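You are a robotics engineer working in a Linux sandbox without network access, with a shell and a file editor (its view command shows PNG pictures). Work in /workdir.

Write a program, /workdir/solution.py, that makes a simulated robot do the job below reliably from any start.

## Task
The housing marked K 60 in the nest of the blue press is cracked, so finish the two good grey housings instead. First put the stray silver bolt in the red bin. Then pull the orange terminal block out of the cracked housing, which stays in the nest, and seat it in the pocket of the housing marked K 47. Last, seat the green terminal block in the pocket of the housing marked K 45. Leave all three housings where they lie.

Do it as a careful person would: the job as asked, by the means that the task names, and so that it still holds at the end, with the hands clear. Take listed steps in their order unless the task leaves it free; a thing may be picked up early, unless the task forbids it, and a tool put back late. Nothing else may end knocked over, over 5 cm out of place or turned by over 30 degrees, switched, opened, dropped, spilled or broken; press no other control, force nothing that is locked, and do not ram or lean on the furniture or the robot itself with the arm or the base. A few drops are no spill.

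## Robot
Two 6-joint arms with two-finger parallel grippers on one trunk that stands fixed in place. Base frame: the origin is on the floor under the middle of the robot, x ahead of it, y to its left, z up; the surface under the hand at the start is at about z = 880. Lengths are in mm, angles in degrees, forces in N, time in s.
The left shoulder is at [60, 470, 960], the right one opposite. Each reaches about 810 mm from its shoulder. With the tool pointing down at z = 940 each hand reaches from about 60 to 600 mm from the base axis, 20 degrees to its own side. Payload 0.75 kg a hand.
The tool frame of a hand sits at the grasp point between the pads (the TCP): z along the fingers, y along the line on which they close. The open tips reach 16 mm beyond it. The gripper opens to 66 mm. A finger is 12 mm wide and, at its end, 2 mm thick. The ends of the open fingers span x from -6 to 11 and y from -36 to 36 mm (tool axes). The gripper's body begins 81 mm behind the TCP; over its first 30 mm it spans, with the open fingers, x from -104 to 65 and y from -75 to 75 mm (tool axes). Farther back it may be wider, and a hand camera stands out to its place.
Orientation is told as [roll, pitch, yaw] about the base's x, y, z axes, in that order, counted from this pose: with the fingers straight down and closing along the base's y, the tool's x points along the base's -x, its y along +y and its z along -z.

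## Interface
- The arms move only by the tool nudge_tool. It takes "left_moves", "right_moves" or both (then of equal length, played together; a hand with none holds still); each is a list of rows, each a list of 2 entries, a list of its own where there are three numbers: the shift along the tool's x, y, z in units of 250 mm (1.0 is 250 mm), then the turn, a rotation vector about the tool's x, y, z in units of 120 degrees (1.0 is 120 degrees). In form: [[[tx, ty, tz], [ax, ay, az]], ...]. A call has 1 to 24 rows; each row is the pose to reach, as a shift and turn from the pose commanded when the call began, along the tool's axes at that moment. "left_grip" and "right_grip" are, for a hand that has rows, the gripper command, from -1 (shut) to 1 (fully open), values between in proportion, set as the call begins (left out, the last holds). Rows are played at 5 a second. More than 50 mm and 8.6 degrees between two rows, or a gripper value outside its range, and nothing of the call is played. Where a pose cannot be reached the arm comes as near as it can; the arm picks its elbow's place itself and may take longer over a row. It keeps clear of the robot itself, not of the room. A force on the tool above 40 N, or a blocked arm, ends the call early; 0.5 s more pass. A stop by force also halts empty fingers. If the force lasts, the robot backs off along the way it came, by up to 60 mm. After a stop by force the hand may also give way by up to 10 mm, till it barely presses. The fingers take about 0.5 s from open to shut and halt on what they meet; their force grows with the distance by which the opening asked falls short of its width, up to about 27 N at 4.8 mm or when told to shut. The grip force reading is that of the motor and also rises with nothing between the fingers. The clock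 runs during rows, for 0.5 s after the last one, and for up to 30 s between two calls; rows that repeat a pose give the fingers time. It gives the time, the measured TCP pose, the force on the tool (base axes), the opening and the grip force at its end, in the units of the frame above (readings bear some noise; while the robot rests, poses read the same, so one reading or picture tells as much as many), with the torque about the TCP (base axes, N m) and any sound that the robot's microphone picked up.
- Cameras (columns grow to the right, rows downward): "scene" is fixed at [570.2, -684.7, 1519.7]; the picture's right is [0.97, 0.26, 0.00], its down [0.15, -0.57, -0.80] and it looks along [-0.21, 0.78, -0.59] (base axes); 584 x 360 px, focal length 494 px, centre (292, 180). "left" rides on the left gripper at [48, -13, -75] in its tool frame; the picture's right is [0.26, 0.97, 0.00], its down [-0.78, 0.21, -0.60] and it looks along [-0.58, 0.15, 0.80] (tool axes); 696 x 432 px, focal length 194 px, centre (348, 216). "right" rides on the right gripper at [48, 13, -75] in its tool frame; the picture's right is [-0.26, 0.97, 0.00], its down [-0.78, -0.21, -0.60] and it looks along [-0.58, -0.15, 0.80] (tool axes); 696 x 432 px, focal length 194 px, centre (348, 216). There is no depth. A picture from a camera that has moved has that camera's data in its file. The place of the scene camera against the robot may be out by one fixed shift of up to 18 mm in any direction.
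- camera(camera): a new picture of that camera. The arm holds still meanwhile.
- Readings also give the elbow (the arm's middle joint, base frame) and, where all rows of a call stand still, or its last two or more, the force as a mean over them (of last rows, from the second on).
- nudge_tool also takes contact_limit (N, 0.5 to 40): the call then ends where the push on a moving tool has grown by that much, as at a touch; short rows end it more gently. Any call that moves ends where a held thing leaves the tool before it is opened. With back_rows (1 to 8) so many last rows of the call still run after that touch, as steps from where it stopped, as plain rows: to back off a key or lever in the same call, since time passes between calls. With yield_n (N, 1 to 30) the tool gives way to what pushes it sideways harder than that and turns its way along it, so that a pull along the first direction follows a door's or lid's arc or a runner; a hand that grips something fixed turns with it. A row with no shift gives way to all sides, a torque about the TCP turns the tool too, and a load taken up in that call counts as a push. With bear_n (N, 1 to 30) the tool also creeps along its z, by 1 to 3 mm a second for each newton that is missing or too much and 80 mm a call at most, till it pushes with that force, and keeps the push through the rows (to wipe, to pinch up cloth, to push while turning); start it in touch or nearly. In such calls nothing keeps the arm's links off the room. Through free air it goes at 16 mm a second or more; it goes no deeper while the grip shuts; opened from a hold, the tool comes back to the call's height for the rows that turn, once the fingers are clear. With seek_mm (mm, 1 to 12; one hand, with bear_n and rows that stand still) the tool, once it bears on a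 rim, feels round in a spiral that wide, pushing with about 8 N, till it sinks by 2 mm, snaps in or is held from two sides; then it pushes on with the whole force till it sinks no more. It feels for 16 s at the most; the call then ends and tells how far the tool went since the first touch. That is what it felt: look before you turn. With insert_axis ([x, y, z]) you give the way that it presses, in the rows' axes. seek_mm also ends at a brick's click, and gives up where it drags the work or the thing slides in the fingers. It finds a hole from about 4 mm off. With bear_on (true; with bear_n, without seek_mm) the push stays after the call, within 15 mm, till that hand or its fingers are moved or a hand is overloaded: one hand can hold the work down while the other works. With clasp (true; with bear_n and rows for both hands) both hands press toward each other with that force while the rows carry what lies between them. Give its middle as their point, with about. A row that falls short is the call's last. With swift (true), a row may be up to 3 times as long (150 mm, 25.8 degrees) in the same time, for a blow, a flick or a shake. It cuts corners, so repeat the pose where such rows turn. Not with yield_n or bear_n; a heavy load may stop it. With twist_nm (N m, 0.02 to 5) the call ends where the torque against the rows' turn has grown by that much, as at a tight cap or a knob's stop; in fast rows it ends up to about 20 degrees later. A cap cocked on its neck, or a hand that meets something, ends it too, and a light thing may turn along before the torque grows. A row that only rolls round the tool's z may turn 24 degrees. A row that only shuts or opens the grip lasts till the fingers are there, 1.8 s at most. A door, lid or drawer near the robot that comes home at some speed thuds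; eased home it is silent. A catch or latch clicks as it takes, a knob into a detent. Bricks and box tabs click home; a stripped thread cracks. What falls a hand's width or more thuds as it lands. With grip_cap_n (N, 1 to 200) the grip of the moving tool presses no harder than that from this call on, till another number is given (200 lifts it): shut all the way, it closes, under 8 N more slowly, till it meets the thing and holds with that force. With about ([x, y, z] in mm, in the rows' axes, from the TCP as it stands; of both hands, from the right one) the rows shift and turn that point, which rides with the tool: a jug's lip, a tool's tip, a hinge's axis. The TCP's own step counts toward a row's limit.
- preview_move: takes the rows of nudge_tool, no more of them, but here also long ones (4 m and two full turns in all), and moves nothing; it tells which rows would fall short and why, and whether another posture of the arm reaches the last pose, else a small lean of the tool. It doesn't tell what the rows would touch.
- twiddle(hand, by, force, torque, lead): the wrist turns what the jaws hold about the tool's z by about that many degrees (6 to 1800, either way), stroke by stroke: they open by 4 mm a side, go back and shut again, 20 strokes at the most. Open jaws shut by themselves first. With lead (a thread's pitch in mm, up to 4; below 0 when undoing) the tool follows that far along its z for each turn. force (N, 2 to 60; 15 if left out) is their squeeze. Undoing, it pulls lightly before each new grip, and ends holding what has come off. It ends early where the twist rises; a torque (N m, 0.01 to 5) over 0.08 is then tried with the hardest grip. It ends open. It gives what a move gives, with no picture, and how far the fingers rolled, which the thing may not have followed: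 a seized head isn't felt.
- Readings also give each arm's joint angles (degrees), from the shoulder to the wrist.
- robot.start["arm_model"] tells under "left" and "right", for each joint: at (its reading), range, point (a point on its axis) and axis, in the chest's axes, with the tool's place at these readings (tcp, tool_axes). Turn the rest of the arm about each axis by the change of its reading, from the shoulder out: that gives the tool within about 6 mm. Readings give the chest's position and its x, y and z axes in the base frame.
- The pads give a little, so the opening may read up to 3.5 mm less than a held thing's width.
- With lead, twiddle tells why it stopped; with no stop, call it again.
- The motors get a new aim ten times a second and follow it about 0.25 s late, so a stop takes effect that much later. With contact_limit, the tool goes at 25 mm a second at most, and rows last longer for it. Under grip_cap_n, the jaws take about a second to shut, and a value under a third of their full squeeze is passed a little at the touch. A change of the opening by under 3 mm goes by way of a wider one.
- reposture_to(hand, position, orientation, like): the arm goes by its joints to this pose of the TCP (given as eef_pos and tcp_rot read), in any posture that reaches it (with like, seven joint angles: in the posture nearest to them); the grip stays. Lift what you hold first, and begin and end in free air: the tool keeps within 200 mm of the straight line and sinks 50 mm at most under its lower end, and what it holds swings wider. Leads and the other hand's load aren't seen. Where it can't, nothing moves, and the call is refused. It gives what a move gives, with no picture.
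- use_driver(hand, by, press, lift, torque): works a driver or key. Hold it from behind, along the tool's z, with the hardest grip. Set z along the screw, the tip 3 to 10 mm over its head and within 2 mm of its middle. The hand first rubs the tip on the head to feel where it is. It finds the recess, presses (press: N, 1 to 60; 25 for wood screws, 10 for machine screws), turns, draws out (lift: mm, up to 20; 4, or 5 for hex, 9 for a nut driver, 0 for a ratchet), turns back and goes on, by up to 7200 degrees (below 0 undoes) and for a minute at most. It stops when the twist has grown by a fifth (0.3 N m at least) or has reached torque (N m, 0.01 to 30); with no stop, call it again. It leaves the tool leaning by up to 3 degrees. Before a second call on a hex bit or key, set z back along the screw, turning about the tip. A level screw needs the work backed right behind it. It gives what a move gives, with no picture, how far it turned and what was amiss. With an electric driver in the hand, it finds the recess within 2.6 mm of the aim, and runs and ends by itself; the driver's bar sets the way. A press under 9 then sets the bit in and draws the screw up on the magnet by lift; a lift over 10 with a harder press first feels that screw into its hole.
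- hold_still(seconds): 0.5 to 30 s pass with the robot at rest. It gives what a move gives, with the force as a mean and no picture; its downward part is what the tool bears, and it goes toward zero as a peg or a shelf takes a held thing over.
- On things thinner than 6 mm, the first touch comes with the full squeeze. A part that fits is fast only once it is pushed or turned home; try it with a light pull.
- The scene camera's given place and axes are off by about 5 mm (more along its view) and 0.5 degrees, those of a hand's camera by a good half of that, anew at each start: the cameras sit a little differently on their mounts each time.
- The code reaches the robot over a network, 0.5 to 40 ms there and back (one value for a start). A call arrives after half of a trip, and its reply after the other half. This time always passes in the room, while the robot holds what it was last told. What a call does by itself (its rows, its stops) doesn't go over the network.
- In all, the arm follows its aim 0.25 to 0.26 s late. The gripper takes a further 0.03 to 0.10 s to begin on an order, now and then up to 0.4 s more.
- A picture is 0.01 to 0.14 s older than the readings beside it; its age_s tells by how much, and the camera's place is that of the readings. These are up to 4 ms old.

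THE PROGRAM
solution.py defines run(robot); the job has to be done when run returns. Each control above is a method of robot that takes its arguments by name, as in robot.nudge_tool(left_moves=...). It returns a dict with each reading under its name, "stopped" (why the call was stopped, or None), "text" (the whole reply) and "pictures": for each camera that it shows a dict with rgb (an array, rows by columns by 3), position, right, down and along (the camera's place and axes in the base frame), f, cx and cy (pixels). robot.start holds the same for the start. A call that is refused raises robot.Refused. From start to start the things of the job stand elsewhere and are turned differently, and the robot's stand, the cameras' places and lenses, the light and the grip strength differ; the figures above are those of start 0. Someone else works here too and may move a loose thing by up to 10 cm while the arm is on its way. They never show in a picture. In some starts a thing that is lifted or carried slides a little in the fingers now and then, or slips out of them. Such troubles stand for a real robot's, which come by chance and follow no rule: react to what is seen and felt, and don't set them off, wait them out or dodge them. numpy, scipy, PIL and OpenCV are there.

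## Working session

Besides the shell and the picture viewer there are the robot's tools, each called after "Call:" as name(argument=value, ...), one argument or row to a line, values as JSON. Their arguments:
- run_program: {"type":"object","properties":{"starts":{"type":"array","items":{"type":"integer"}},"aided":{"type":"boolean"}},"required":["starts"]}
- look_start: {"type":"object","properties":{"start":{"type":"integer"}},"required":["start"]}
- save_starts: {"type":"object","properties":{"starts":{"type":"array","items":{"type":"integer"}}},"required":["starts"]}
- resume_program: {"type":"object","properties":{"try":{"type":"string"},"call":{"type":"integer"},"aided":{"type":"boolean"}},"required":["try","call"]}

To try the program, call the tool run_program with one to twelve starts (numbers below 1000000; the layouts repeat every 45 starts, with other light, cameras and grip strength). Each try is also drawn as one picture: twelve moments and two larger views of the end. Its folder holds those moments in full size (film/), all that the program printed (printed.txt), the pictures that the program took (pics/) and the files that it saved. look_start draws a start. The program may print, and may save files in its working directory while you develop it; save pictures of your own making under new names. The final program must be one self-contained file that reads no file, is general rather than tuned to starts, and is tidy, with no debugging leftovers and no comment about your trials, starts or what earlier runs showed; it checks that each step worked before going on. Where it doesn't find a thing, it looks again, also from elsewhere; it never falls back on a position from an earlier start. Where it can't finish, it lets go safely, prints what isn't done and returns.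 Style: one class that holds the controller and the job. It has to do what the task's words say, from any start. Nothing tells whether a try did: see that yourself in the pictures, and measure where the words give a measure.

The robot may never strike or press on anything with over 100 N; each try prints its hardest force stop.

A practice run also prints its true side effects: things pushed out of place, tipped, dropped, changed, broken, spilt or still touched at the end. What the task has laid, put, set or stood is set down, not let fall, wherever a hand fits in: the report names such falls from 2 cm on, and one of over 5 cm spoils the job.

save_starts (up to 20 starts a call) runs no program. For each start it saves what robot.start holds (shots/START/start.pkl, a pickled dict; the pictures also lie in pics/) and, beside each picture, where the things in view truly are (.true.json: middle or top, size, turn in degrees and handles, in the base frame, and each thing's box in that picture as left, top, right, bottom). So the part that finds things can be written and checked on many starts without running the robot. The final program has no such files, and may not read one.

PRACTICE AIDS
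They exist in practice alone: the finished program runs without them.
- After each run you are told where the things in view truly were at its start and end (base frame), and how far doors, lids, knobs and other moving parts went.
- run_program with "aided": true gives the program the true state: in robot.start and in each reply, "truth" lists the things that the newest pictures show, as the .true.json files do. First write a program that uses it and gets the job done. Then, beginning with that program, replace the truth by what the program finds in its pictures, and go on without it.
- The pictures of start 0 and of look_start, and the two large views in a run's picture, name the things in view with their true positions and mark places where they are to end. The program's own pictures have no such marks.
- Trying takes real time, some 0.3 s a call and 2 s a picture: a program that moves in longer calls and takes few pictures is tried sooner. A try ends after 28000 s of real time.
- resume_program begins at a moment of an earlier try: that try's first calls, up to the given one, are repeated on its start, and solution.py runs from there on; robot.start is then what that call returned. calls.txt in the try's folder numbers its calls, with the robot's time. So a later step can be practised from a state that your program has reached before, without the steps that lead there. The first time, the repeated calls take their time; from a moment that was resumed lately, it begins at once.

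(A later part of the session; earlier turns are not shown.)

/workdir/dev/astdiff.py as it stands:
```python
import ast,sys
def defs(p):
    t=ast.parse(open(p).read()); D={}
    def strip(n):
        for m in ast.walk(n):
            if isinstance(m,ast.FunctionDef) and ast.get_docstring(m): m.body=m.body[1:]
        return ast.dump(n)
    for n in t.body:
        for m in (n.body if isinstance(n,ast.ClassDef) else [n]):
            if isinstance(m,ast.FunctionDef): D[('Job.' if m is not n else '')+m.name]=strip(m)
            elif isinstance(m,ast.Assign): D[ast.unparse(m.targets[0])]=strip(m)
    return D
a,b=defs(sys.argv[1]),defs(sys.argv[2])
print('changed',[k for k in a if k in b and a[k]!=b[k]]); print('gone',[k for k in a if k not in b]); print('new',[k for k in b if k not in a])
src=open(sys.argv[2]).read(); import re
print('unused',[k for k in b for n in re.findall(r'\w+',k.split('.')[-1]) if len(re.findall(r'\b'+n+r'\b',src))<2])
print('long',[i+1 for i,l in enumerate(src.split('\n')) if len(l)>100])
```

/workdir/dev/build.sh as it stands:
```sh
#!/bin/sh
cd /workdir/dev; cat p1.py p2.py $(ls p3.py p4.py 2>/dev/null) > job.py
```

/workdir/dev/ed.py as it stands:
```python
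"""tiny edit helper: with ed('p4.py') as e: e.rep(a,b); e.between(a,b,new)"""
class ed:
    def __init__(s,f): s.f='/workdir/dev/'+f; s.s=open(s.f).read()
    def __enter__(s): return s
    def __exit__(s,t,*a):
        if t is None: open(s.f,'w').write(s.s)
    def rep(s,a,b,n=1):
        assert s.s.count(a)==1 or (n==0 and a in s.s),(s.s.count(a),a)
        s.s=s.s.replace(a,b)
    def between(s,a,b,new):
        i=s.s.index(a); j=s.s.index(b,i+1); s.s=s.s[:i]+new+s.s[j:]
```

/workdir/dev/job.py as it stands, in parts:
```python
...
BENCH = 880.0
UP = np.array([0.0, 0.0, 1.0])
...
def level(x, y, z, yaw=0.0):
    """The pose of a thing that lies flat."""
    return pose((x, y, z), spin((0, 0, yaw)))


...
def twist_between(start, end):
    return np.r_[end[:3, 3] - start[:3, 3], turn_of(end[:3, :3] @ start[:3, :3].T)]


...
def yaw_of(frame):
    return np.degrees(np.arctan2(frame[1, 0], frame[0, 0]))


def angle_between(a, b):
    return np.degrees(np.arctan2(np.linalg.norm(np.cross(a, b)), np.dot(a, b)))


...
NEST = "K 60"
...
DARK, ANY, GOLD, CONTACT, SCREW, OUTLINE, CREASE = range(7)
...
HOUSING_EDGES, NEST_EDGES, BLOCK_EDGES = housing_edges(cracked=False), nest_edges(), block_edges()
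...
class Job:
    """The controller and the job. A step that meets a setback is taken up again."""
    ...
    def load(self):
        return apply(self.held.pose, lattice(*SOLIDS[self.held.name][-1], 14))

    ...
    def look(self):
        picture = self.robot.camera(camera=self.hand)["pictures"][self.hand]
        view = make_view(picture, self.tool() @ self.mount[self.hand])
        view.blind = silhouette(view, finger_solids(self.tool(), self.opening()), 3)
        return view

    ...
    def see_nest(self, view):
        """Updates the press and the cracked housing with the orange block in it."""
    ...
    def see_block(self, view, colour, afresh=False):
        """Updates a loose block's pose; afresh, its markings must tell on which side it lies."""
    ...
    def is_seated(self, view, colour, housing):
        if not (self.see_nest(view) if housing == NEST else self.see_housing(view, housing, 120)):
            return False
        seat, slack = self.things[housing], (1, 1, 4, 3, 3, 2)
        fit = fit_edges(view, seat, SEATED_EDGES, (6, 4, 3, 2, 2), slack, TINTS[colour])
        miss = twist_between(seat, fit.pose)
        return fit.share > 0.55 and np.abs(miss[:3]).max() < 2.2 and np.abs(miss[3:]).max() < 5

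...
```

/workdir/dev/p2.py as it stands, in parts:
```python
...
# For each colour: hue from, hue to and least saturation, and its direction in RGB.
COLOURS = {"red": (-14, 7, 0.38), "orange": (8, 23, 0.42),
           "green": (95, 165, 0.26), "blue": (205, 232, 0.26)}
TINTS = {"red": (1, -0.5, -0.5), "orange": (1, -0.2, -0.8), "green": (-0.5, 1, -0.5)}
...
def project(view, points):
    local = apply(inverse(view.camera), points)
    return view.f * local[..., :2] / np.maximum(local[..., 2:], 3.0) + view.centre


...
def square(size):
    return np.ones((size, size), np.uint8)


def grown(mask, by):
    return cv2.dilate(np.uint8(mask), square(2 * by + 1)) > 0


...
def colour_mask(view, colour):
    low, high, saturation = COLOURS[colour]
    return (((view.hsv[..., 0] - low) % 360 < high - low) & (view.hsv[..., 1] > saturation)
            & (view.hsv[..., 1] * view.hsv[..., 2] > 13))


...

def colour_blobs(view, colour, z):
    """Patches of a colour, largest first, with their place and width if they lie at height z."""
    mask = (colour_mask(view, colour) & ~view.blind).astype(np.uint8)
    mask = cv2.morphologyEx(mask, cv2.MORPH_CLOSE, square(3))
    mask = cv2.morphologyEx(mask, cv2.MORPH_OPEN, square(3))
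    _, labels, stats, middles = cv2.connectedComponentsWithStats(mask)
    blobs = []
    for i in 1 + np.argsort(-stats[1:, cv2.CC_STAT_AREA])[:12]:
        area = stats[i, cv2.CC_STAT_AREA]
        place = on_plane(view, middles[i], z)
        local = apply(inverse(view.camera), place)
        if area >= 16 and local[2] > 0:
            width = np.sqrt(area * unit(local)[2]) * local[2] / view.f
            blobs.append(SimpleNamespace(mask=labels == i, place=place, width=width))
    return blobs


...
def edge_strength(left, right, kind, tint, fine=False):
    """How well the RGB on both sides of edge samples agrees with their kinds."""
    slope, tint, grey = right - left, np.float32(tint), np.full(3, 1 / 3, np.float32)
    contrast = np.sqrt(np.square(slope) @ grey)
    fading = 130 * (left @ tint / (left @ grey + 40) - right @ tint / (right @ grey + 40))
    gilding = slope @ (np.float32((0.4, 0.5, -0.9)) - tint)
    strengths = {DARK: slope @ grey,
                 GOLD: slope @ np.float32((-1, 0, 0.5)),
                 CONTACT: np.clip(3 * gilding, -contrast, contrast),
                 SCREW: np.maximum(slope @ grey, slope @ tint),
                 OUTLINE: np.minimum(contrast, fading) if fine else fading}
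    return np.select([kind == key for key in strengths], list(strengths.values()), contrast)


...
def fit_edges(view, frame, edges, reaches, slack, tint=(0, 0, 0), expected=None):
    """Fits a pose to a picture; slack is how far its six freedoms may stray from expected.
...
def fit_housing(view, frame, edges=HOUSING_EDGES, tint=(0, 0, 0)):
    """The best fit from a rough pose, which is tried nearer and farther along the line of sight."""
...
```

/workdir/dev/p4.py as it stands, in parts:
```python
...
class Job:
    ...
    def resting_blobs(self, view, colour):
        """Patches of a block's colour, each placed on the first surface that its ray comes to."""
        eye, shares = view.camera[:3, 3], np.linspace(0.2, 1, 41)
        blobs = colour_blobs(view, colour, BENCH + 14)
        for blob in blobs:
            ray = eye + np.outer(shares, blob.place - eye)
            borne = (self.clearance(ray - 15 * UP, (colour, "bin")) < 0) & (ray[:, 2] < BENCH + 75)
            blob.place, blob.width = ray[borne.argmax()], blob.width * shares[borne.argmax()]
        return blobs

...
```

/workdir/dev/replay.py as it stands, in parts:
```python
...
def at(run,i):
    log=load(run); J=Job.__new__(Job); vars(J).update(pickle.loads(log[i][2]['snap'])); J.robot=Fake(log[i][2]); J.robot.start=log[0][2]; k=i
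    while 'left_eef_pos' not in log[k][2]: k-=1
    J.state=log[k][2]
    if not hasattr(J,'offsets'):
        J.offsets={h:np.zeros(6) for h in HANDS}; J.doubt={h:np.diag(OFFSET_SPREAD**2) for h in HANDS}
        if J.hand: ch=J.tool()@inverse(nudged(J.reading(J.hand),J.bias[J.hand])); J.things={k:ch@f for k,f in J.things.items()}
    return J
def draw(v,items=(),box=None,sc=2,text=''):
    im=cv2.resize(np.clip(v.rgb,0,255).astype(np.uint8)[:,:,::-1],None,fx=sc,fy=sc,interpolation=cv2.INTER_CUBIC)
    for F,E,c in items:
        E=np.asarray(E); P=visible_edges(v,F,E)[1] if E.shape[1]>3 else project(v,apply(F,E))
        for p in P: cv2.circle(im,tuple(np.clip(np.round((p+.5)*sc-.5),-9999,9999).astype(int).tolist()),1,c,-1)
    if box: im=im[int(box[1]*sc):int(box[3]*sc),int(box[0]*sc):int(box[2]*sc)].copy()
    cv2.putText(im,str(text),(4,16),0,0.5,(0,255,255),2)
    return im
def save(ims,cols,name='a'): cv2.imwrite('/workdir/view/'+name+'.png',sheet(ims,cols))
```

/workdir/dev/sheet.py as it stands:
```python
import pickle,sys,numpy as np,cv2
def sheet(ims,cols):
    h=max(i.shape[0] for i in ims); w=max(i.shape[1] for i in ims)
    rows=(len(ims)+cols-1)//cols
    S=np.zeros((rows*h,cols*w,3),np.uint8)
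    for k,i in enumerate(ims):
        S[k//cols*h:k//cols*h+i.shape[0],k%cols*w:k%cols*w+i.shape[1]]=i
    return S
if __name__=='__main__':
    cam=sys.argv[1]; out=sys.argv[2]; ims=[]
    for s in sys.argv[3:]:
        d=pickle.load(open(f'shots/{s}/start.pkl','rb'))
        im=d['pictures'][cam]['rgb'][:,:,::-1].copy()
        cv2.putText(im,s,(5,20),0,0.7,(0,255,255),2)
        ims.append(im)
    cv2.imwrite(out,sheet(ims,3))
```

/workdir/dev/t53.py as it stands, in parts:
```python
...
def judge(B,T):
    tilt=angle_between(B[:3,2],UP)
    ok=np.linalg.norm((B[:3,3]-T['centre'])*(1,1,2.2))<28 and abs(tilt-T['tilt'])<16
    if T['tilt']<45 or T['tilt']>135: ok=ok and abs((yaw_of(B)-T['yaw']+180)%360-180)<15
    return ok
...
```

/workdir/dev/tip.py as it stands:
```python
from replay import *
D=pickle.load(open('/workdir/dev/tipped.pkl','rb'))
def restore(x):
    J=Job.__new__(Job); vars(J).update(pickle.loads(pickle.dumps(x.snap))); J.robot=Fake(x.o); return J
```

View /workdir/view/a.png

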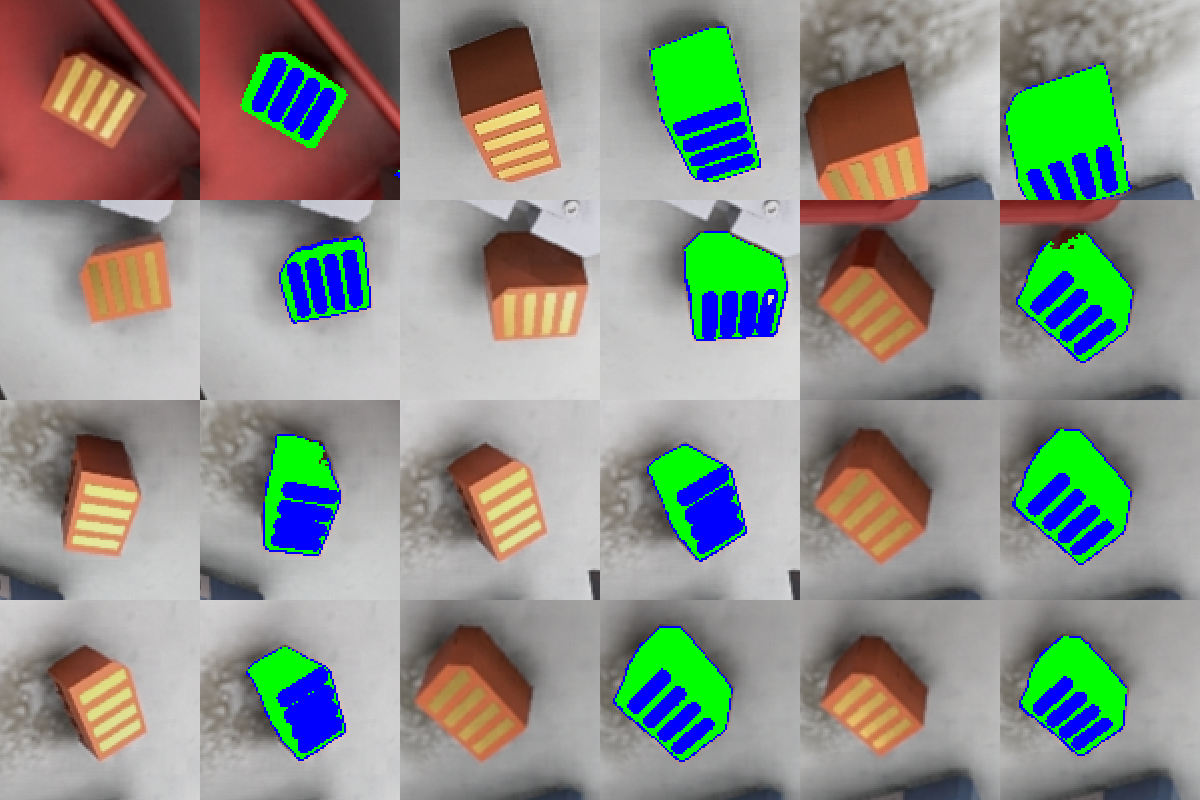

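```bash
cd /workdir/dev; PYTHONPATH=. python - <<'E'
from ed import ed
with ed('p2.py') as e:
    e.rep("""COLOURS = {"red": (-14, 7, 0.38), "orange": (8, 23, 0.42),
""","""COLOURS = {"red": (-14, 7, 0.38), "orange": (8, 23, 0.42), "gold": (23, 95, 0.35),
""")
    e.rep('''def colour_blobs(view, colour, z):
    """Patches of a colour, largest first, with their place and width if they lie at height z."""
    mask = (colour_mask(view, colour) & ~view.blind).astype(np.uint8)
    mask = cv2.morphologyEx(mask, cv2.MORPH_CLOSE, square(3))
''','''def colour_blobs(view, colour, z, with_contacts=False):
    """Patches of a colour, largest first, with their place and width if they lie at height z."""
    mask = colour_mask(view, colour)
    if with_contacts:
        mask |= grown(mask, 5) & colour_mask(view, "gold")
    mask = cv2.morphologyEx(np.uint8(mask & ~view.blind), cv2.MORPH_CLOSE, square(3))
''')
with ed('p4.py') as e:
    e.rep("blobs = colour_blobs(view, colour, BENCH + 14)","blobs = colour_blobs(view, colour, BENCH + 14, with_contacts=True)")
E
sh build.sh; time OMP_NUM_THREADS=1 python t53.py new1
```

```text
fresh False green 0 n 49 right 48 WRONG 0 unsure-right 0
fresh False green 45 n 3 right 3 WRONG 0 unsure-right 0
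fresh False orange 0 n 33 right 31 WRONG 1 unsure-right 0
fresh False orange 45 n 56 right 21 WRONG 3 unsure-right 2
fresh False orange 90 n 74 right 29 WRONG 3 unsure-right 25
fresh False orange 180 n 26 right 23 WRONG 3 unsure-right 0
fresh True green 90 n 76 right 19 WRONG 0 unsure-right 46
fresh True green 180 n 29 right 13 WRONG 4 unsure-right 1
fresh True orange 45 n 1 right 0 WRONG 0 unsure-right 0
fresh True orange 90 n 54 right 15 WRONG 0 unsure-right 24
fresh True orange 180 n 31 right 26 WRONG 3 unsure-right 1
track False green 0 n 9 right 9 WRONG 0 unsure-right 0
track False green 45 n 5 right 5 WRONG 0 unsure-right 0
track False orange 0 n 19 right 19 WRONG 0 unsure-right 0
track False orange 45 n 28 right 26 WRONG 0 unsure-right 0
track False orange 90 n 61 right 60 WRONG 0 unsure-right 0
track False orange 180 n 25 right 25 WRONG 0 unsure-right 0
track True green 180 n 1 right 1 WRONG 0 unsure-right 0
track True orange 90 n 34 right 26 WRONG 1 unsure-right 0
track True orange 180 n 6 right 6 WRONG 0 unsure-right 0
real	3m40.544s
user	7m13.748s
sys	0m0.813s
```

```bash
cd /workdir/dev; cat > t55.py <<'E'
from tip import *
import sys
from t53 import judge
a=pickle.load(open('/tmp/'+sys.argv[1],'rb')); b=pickle.load(open('/tmp/'+sys.argv[2],'rb'))
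ims=[]
for k in b:
    x=D[k]
    if b[k].get('fresh')==(True,False):
        J=restore(x); J.things[x.colour]=level(*x.T['centre'][:2],895); v=J.look()
        J.see_block(v,x.colour,True); B=J.things[x.colour]
        print(k,x.run,x.i,x.colour,x.binned,'was',a[k]['fresh'],np.round(x.T['centre']),round(x.T['tilt']),round(x.T['yaw']),'|',B[:3,3].round(),round(angle_between(B[:3,2],UP)),round(yaw_of(B)))
        c=project(v,B[:3,3]); r=42
        ims.append(draw(v,[(B,BLOCK_EDGES,(255,255,0))],(c[0]-r,c[1]-r,c[0]+r,c[1]+r),120/r,k))
save(ims,6)
E
OMP_NUM_THREADS=1 python t55.py base new1
```

```text
324 029_start140 70 orange True was (True, True) [220. -62. 897.] 180 -75 | [220. -69. 901.] 173 104
343 029_start140 127 orange False was (True, False) [184. -64. 897.] 180 -58 | [187. -69. 899.] 173 120
344 029_start140 129 orange True was (True, True) [184. -64. 897.] 180 -58 | [185. -70. 900.] 176 120
348 029_start140 137 orange True was (True, False) [184. -64. 897.] 180 -58 | [184. -70. 900.] 175 120
438 029_start144 131 orange False was (True, True) [ 284. -251.  893.] 180 21 | [ 288. -247.  894.] 180 -158
471 029_start154 116 orange False was (True, False) [657. -27. 937.] 35 -89 | [673. -42. 928.] 34 -49
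472 029_start154 124 orange False was (True, False) [657. -27. 937.] 35 -89 | [674. -45. 930.] 22 -89
475 029_start154 220 orange False was (True, False) [657. -27. 937.] 35 -89 | [679. -41. 926.] 25 -86
548 030_start145 69 orange False was (True, False) [641. -29. 943.] 0 -95 | [658. -38. 933.] 1 -95
573 030_start160 67 orange False was (True, True) [ 494. -188.  893.] 180 -65 | [ 481. -180.  893.] 180 116
592 030_start183 95 orange False was (True, True) [ 420. -205.  909.] 89 -2 | [ 432. -209.  923.] 78 -8
615 031_start142 55 green True was (True, False) [447. -91. 897.] 180 32 | [448. -89. 899.] 177 -146
625 031_start142 91 green True was (False, False) [447. -91. 897.] 180 32 | [445. -88. 898.] 177 -144
645 031_start142 179 green True was (True, False) [447. -91. 897.] 180 32 | [448. -92. 898.] 25 -144
656 031_start142 232 green True was (False, False) [447. -91. 897.] 180 32 | [445. -88. 898.] 178 -144
661 031_start154 44 orange False was (True, True) [485. -83. 893.] 90 -81 | [498. -91. 890.] 0 -80
662 031_start154 46 orange False was (True, True) [485. -83. 893.] 90 -81 | [497. -93. 893.] 0 -81
```

View /workdir/view/a.png

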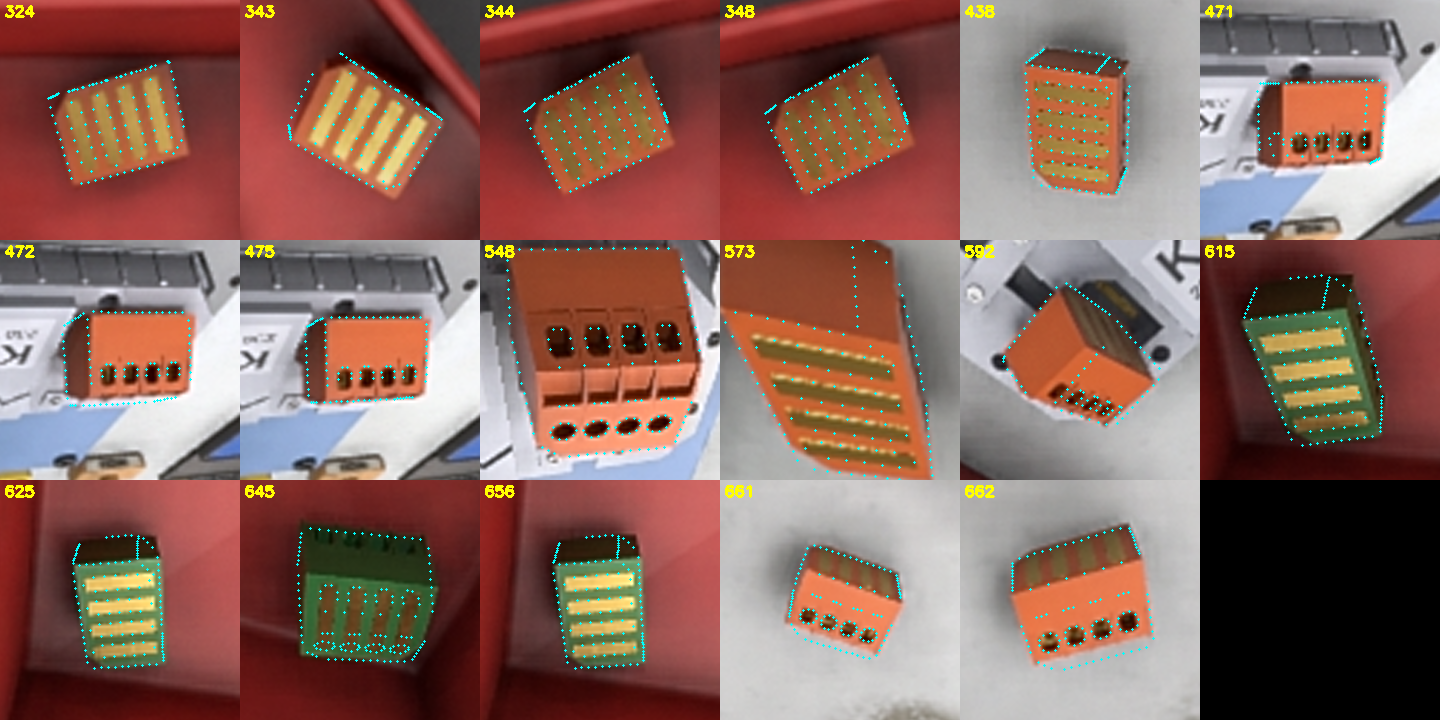

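```bash
cd /workdir/dev; cat > t56.py <<'E'
from tip import *
import job as JB
from t53 import judge
def mk(mode):
    def edge_strength(left, right, kind, tint, fine=False):
        slope, tint, grey = right - left, np.float32(tint), np.full(3, 1 / 3, np.float32)
        contrast = np.sqrt(np.square(slope) @ grey)
        fading = 130 * (left @ tint / (left @ grey + 40) - right @ tint / (right @ grey + 40))
        gilding = slope @ (np.float32((0.4, 0.5, -0.9)) - tint)
        old=slope @ (np.float32((0.6, 0.7, -0.7)) - tint)
        d=np.float32((0.4, 0.5, -0.9)) - tint
        rel=130*(right@d/(right@grey+40)-left@d/(left@grey+40))
        c={0:old,1:np.clip(3*gilding,-contrast,contrast),2:1.7*np.clip(2*gilding,-contrast,contrast),3:rel,4:1.5*rel,5:2*np.clip(rel,-contrast,contrast)}[mode]
        strengths = {DARK: slope @ grey, GOLD: slope @ np.float32((-1, 0, 0.5)), CONTACT: c,
                 SCREW: np.maximum(slope @ grey, slope @ tint), OUTLINE: np.minimum(contrast, fading) if fine else fading}
        return np.select([kind == key for key in strengths], list(strengths.values()), contrast)
    return edge_strength
import sys
M=sys.modules[Job.__module__]
def work(a):
    k,mode=a; x=D[k]; M.edge_strength=mk(mode)
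    J=restore(x); J.things[x.colour]=level(*x.T['centre'][:2],895)
    s=J.see_block(J.look(),x.colour,True); return bool(s),bool(judge(J.things[x.colour],x.T)), abs(angle_between(J.things[x.colour][:3,2],UP)-x.T['tilt'])<20
a=pickle.load(open('/tmp/base','rb')); b=pickle.load(open('/tmp/new1','rb'))
K=[k for k in a if 'fresh' in a[k] and (a[k]['fresh']!=b[k]['fresh'] or a[k]['fresh']==(True,False))]
print(len(K))
from multiprocessing import Pool
cv2.setNumThreads(1)
P=Pool(2)
for mode in range(6):
    r=np.array(P.map(work,[(k,mode) for k in K]))
    print(mode,'right',(r[:,0]&r[:,1]).sum(),'wrong',(r[:,0]&~r[:,1]).sum(),'wrong tilt',[k for k,v in zip(K,r) if v[0] and not v[2]],'unsure-right',(~r[:,0]&r[:,1]).sum(),flush=True)
E
OMP_NUM_THREADS=1 python t56.py
```

```text
76
0 right 27 wrong 21 wrong tilt [645, 651, 659, 850] unsure-right 16
1 right 53 wrong 17 wrong tilt [645, 661, 662] unsure-right 5
2 right 53 wrong 15 wrong tilt [] unsure-right 5
3 right 29 wrong 20 wrong tilt [343, 645, 651, 659, 850] unsure-right 15
4 right 31 wrong 21 wrong tilt [645, 651, 659, 850] unsure-right 18
5 right 31 wrong 19 wrong tilt [645, 659] unsure-right 21
```

```bash
cd /workdir/dev; PYTHONPATH=. python - <<'E'
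from ed import ed
with ed('p2.py') as e:
    e.rep("CONTACT: np.clip(3 * gilding, -contrast, contrast),","CONTACT: 1.7 * np.clip(2 * gilding, -contrast, contrast),")
E
sh build.sh; OMP_NUM_THREADS=1 python t53.py new2; cat t38.py | head -40; ./sm 031_start182 | head -50
```

```text
fresh False green 0 n 49 right 48 WRONG 0 unsure-right 0
fresh False green 45 n 3 right 3 WRONG 0 unsure-right 0
fresh False orange 0 n 33 right 31 WRONG 1 unsure-right 0
fresh False orange 45 n 56 right 21 WRONG 3 unsure-right 2
fresh False orange 90 n 74 right 32 WRONG 1 unsure-right 25
fresh False orange 180 n 26 right 23 WRONG 2 unsure-right 0
fresh True green 90 n 76 right 22 WRONG 0 unsure-right 43
fresh True green 180 n 29 right 11 WRONG 4 unsure-right 1
fresh True orange 45 n 1 right 0 WRONG 0 unsure-right 0
fresh True orange 90 n 54 right 15 WRONG 0 unsure-right 24
fresh True orange 180 n 31 right 24 WRONG 7 unsure-right 0
track False green 0 n 9 right 9 WRONG 0 unsure-right 0
track False green 45 n 5 right 5 WRONG 0 unsure-right 0
track False orange 0 n 19 right 19 WRONG 0 unsure-right 0
track False orange 45 n 28 right 26 WRONG 0 unsure-right 0
track False orange 90 n 61 right 60 WRONG 0 unsure-right 0
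track False orange 180 n 25 right 25 WRONG 0 unsure-right 0
track True green 180 n 1 right 1 WRONG 0 unsure-right 0
track True orange 90 n 34 right 26 WRONG 1 unsure-right 0
track True orange 180 n 6 right 6 WRONG 0 unsure-right 0
"""sequential held-block tracking vs truth"""
from replay import *
import sys,os
E=[];Jit=[];rows=[]
for run in sorted(os.listdir('../runs')):
    if run<'021' or not os.path.exists(f'../runs/{run}/trace.txt'): continue
    cur=None; ep=[]
    for l in list(open(f'../runs/{run}/trace.txt'))+['0 > pick']:
        w=l.split()
        if len(w)<3: continue
        if w[2]=='pick':
            cur=None
            if ep: ep=np.array(ep); E+=list(ep); (np.abs(ep[:,1]).max()>3.5) and print(run,int(ep[0,0]),ep[:,1].round().astype(int)[:24].tolist())
            ep=[]
        if w[1]=='see_held_block':
            i=int(w[0]); J=at(run,i)
            if cur is None and level_gap(J.tool(),J.things[NEST])>60: J.held.pose=inverse(J.tool())@squared(J.tool()@J.held.pose,UP); J.held.pose=squared(shifted(J.held.pose,(0,-J.held.pose[1,3],0)),(0,1,0))
            if cur is not None: J.held=cur
            before=J.held.pose; v=J.look(); s=J.see_held_block(v)
            if cur is not None: Jit.append(gap_between(before,J.held.pose))
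            cur=J.held; h={'green':'K 45','orange':'K 47'}[cur.name]
            f=J.tool()@cur.pose
            T=[x for x in load(run)[i][2]['truth'] if x['name']=='terminal block' and np.linalg.norm(np.array(x['centre'])-f[:3,3])<40]
            if T and level_gap(f,J.things[h])<90:
                J.see_housing(v,h,15); f=inverse(J.things[h])@J.tool()@cur.pose
                ep.append([i,angle_between(f[:3,2],UP)-T[0]['tilt'],s])
E=np.array(E); print(len(E),'tilt err pct',np.percentile(np.abs(E[:,1]),[50,90,99]),'seen',E[:,2].mean(),'jitter',np.percentile(Jit,[50,90,99],axis=0).T)
 1 TRUE bolt [ 424 -160 899 -118 64]
 1 TRUE terminal block [652 161 893 -23 0]
 1 TRUE switch housing [ 434 283 892 -169 0]
 18 > pick bolt (bolt) t=39
 20 TRUE red reject bin [373 -7 920 -84 0]
 42 TRUE bolt [ 350 -11 892 -142 60]
 42 > pull_orange t=74
 45 > pick orange (orange,K 60) t=78
 62 > set_down [ 59.9 -469.9 960.1] t=96
 66 XX travel orange: slipped out of the fingers
 69 TRUE terminal block [642 -25 943 -90 0]
 71 > pull_orange t=110
 75 > pick orange (orange,K 60) t=116
 77 XX pick orange: not where it was
 81 > pull_orange t=125
 85 > pick orange (orange,K 60) t=131
 87 XX pick orange: not where it was
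 91 > pull_orange t=139
 95 > pick orange (orange,K 60) t=145
 97 XX pick orange: not where it was
101 > pull_orange t=153
105 > pick orange (orange,K 60) t=159
107 XX pick orange: not where it was
111 > pull_orange t=168
115 > pick orange (orange,K 60) t=174
117 XX pick orange: not where it was
121 > pull_orange t=184
125 > pick orange (orange,K 60) t=189
127 XX pick orange: not where it was
131 > pull_orange t=198
133 > pick orange (orange,K 60) t=201
135 XX pick orange: not where it was
137 > pull_orange t=208
141 > pick orange (orange,K 60) t=213
143 XX pick orange: not where it was
145 > pull_orange t=219
149 > pick orange (orange,K 60) t=223
151 XX pick orange: not where it was
160 > pick orange (orange,K 60) t=244
177 > set_down [ 59.9 -469.9 960.1] t=270
186 TRUE terminal block [ 503 -346 893 -168 0]
186 > pick orange (orange) t=290
200 > insert K 47 t=304
202 XX misfit K 47: not where it was
203 > insert K 47 t=310
227 TRUE terminal block [ 418 -207 901 -90 0]
228 cpu 30 
```

```bash
cd /workdir/dev; cat > t57.py <<'E'
from replay import *
import os
for run in sorted(os.listdir('../runs')):
    if run<'027' or not os.path.exists(f'../runs/{run}/trace.txt') or run>'032': continue
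    out=[]; inpick=False
    for l in open(f'../runs/{run}/trace.txt'):
        w=l.split()
        if len(w)<3: continue
        if w[1]=='>' and w[2]=='pick': inpick=True
        if w[1]=='XX' or w[1]=='>' and w[2]!='pick' and w[2] in('pull_orange','set_down','insert'): inpick=False
        if w[1]=='see_nest' and not inpick:
            i=int(w[0]); J=at(run,i); v=J.look()
            if not J.see_nest(v): continue
            T=[x for x in load(run)[i][2]['truth'] if x['name']=='terminal block' and np.linalg.norm(np.array(x['centre'])-J.things[NEST][:3,3])<60]
            ok=bool(T) and abs(T[0]['centre'][2]-931)<2
            f=fit_edges(v,J.things[NEST],NEST_EDGES,(2,2),[0.5]*6)
            out.append('%s%d:%.2f/%d'%('' if ok else 'XX',i,f.share,f.count))
    print(run,*out[:14])
E
OMP_NUM_THREADS=1 python t57.py
```

```text
027_start100 43:0.73/139
027_start101 42:0.53/101
027_start105 50:0.81/154
027_start108 80:0.75/142
027_start91 42:0.72/130
027_start92 47:0.76/144
027_start93 64:0.71/134
027_start94 47:0.73/139
027_start95 41:0.86/158
027_start96 102:0.71/135
027_start97 44:0.73/139
027_start99 43:0.74/140
028_start103 45:0.72/136
028_start104 47:0.62/118
028_start106 44:0.75/143
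028_start107 43:0.65/123
028_start109 45:0.76/145
028_start110 45:0.69/132
028_start111 44:0.77/146
028_start112 46:0.78/148
028_start115 68:0.71/134
028_start116 57:0.81/153
028_start117 43:0.71/134
028_start118 58:0.68/130
029_start138 47:0.74/141 XX69:0.31/58 XX73:0.46/88 XX79:0.44/84
029_start140 41:0.74/141
029_start142
029_start144 61:0.76/144
029_start145 89:0.71/135 XX114:0.74/140 XX116:0.77/146 XX124:0.69/131 XX126:0.76/145 XX134:0.66/126 XX136:0.78/149 XX144:0.69/131 XX146:0.78/148 XX155:0.71/135 XX157:0.81/154 XX165:0.67/127 XX167:0.78/149
029_start154 44:0.70/133 XX69:0.59/113 XX78:0.69/132 XX80:0.59/112 XX86:0.63/119 XX88:0.56/107 XX98:0.61/116 XX110:0.73/138 XX112:0.57/109 XX118:0.56/107 XX128:0.61/115 XX214:0.58/110
029_start157
029_start160 66:0.69/132 XX87:0.81/153 XX89:0.82/156
030_start140 11:0.77/146
030_start142
030_start145 13:0.55/104 15:0.79/150 XX43:0.40/76 XX47:0.39/75 XX51:0.35/67 XX55:0.47/89
030_start154 13:0.71/135 XX35:0.82/156 XX37:0.83/158
030_start160 13:0.77/147 XX37:0.76/144
030_start183 45:0.74/140 63:0.82/155 65:0.82/156
030_start188
030_start190
030_start197
030_start199
031_start142
031_start154 13:0.77/146 XX37:0.80/152 XX39:0.82/155
031_start182 45:0.69/132 XX71:0.43/82 XX75:0.39/74 XX81:0.52/99 XX85:0.44/83 XX91:0.45/85 XX95:0.46/88 XX101:0.47/90 XX105:0.46/87 XX111:0.39/74 XX115:0.44/83 XX121:0.42/79 XX125:0.40/76 XX131:0.47/89
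031_start184
031_start185 41:0.77/146
031_start189 43:0.72/136 XX67:0.66/126 XX69:0.78/148 XX92:0.70/133 XX94:0.79/151 XX110:0.69/132 XX112:0.75/143 XX128:0.65/124 XX130:0.79/150
031_start192 47:0.72/136 XX85:0.81/153 XX87:0.81/154
031_start196 46:0.71/134 XX84:0.75/143 XX87:0.76/144
```

```bash
cd /workdir/dev; python - <<'E'
s=open('t57.py').read()
s=s.replace("""            f=fit_edges(v,J.things[NEST],NEST_EDGES,(2,2),[0.5]*6)
            out.append('%s%d:%.2f/%d'%('' if ok else 'XX',i,f.share,f.count))""","""            res=[]
            for seat in (J.things[NEST],fit_housing(v,J.things[NEST],NEST_EDGES).pose):
                fit = fit_edges(v, seat, SEATED_EDGES, (6, 4, 3, 2, 2), (1, 1, 4, 3, 3, 2), TINTS['orange'])
                miss = twist_between(seat, fit.pose)
                res.append(int(fit.share > 0.55 and np.abs(miss[:3]).max() < 2.2 and np.abs(miss[3:]).max() < 5))
            if ok or any(res): out.append('%s%d:%d%d %.2f/%.1f/%.1f'%('' if ok else 'XX',i,*res,fit.share,np.abs(miss[:3]).max(),np.abs(miss[3:]).max()))""")
open('t58.py','w').write(s)
E
OMP_NUM_THREADS=1 python t58.py
```

```text
027_start100 43:11 0.81/0.8/1.2
027_start101 42:11 0.70/0.3/1.1
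027_start105 50:11 0.80/0.8/1.2
027_start108 80:11 0.89/0.8/0.8
027_start91 42:11 0.70/0.6/2.1
027_start92 47:11 0.86/0.3/0.9
027_start93 64:11 0.79/0.6/1.2
027_start94 47:11 0.82/0.7/0.5
027_start95 41:11 0.87/0.8/1.5
027_start96 102:11 0.78/0.7/1.2
027_start97 44:11 0.85/0.7/0.7
027_start99 43:11 0.82/0.4/1.4
028_start103 45:11 0.68/0.7/1.4
028_start104 47:11 0.70/0.5/2.2
028_start106 44:11 0.82/0.5/0.8
028_start107 43:11 0.74/1.4/1.0
028_start109 45:11 0.85/0.7/0.9
028_start110 45:11 0.75/0.5/1.0
028_start111 44:11 0.89/0.4/0.6
028_start112 46:11 0.81/0.7/0.1
028_start115 68:11 0.86/1.5/1.2
028_start116 57:11 0.67/0.6/1.6
028_start117 43:11 0.71/0.7/0.6
028_start118 58:11 0.76/0.5/1.9
029_start138 47:11 0.82/0.5/0.9 XX69:10 0.27/1.7/4.7
029_start140 41:11 0.77/0.6/0.7
029_start142
029_start144 61:11 0.83/0.4/0.2
029_start145 89:11 0.79/0.5/0.5
029_start154 44:11 0.84/0.6/0.9
029_start157
029_start160 66:11 0.74/0.6/0.6
030_start140 11:11 0.79/0.8/0.3
030_start142
030_start145 13:11 0.77/0.4/0.7 15:11 0.84/0.4/0.3 XX43:10 0.55/4.4/2.7 XX47:10 0.55/4.4/2.1 XX51:10 0.48/1.6/3.1 XX55:10 0.60/4.4/2.7
030_start154 13:11 0.78/0.5/1.0
030_start160 13:11 0.79/0.7/0.4
030_start183 45:11 0.79/0.9/0.7 63:11 0.79/0.6/0.6 65:11 0.80/0.5/0.7
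030_start188
030_start190
030_start197
030_start199
031_start142
031_start154 13:11 0.82/0.6/1.2
031_start182 45:11 0.83/0.7/1.4 XX71:11 0.70/1.2/3.8 XX75:10 0.78/3.7/7.6 XX81:10 0.50/3.0/4.0 XX85:10 0.88/2.6/6.5 XX91:11 0.65/1.7/2.4 XX95:11 0.71/1.8/3.2 XX101:10 0.76/3.3/4.6 XX105:10 0.78/3.1/8.1 XX111:10 0.48/2.3/3.0 XX115:10 0.79/2.3/2.3 XX121:10 0.64/4.7/2.6 XX125:10 0.71/3.2/4.8 XX131:10 0.48/1.7/3.7
031_start184
031_start185 41:11 0.74/0.5/0.6
031_start189 43:11 0.82/0.5/0.7
031_start192 47:11 0.79/0.6/1.0
031_start196 46:11 0.79/0.7/1.2
```

```bash
cd /workdir/dev; PYTHONPATH=. python - <<'E'
from ed import ed
with ed('p4.py') as e:
    e.rep("""        seat, slack = self.things[housing], (1, 1, 4, 3, 3, 2)
""","""        seat, slack = self.things[housing], (1, 1, 4, 3, 3, 2)
        if housing == NEST and fit_edges(view, seat, NEST_EDGES, (2, 2), [0.5] * 6).share < 0.5:
            return False
""")
E
sh build.sh; python astdiff.py job_v6.py job.py; mv faults.txt faults_031.txt; touch faults.txt; cat resume.txt; grep -n "resume" tracer.py | head
```

```text
changed ['COLOURS', 'colour_blobs', 'edge_strength', 'Job.resting_blobs', 'Job.is_seated']
gone []
new []
unused ['Job.__init__']
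long []
031_start154 104
74:        run,i,*done=open('/workdir/dev/resume.txt').read().split(); J=R.job=replay.at(run,int(i)); R.start=J.robot.start; R.log=[('start',{},R.start),('state',{},J.state)]; J.robot=R; J.setbacks=(RuntimeError,ValueError,cv2.error,R.Refused); np.set_printoptions(precision=1)
```

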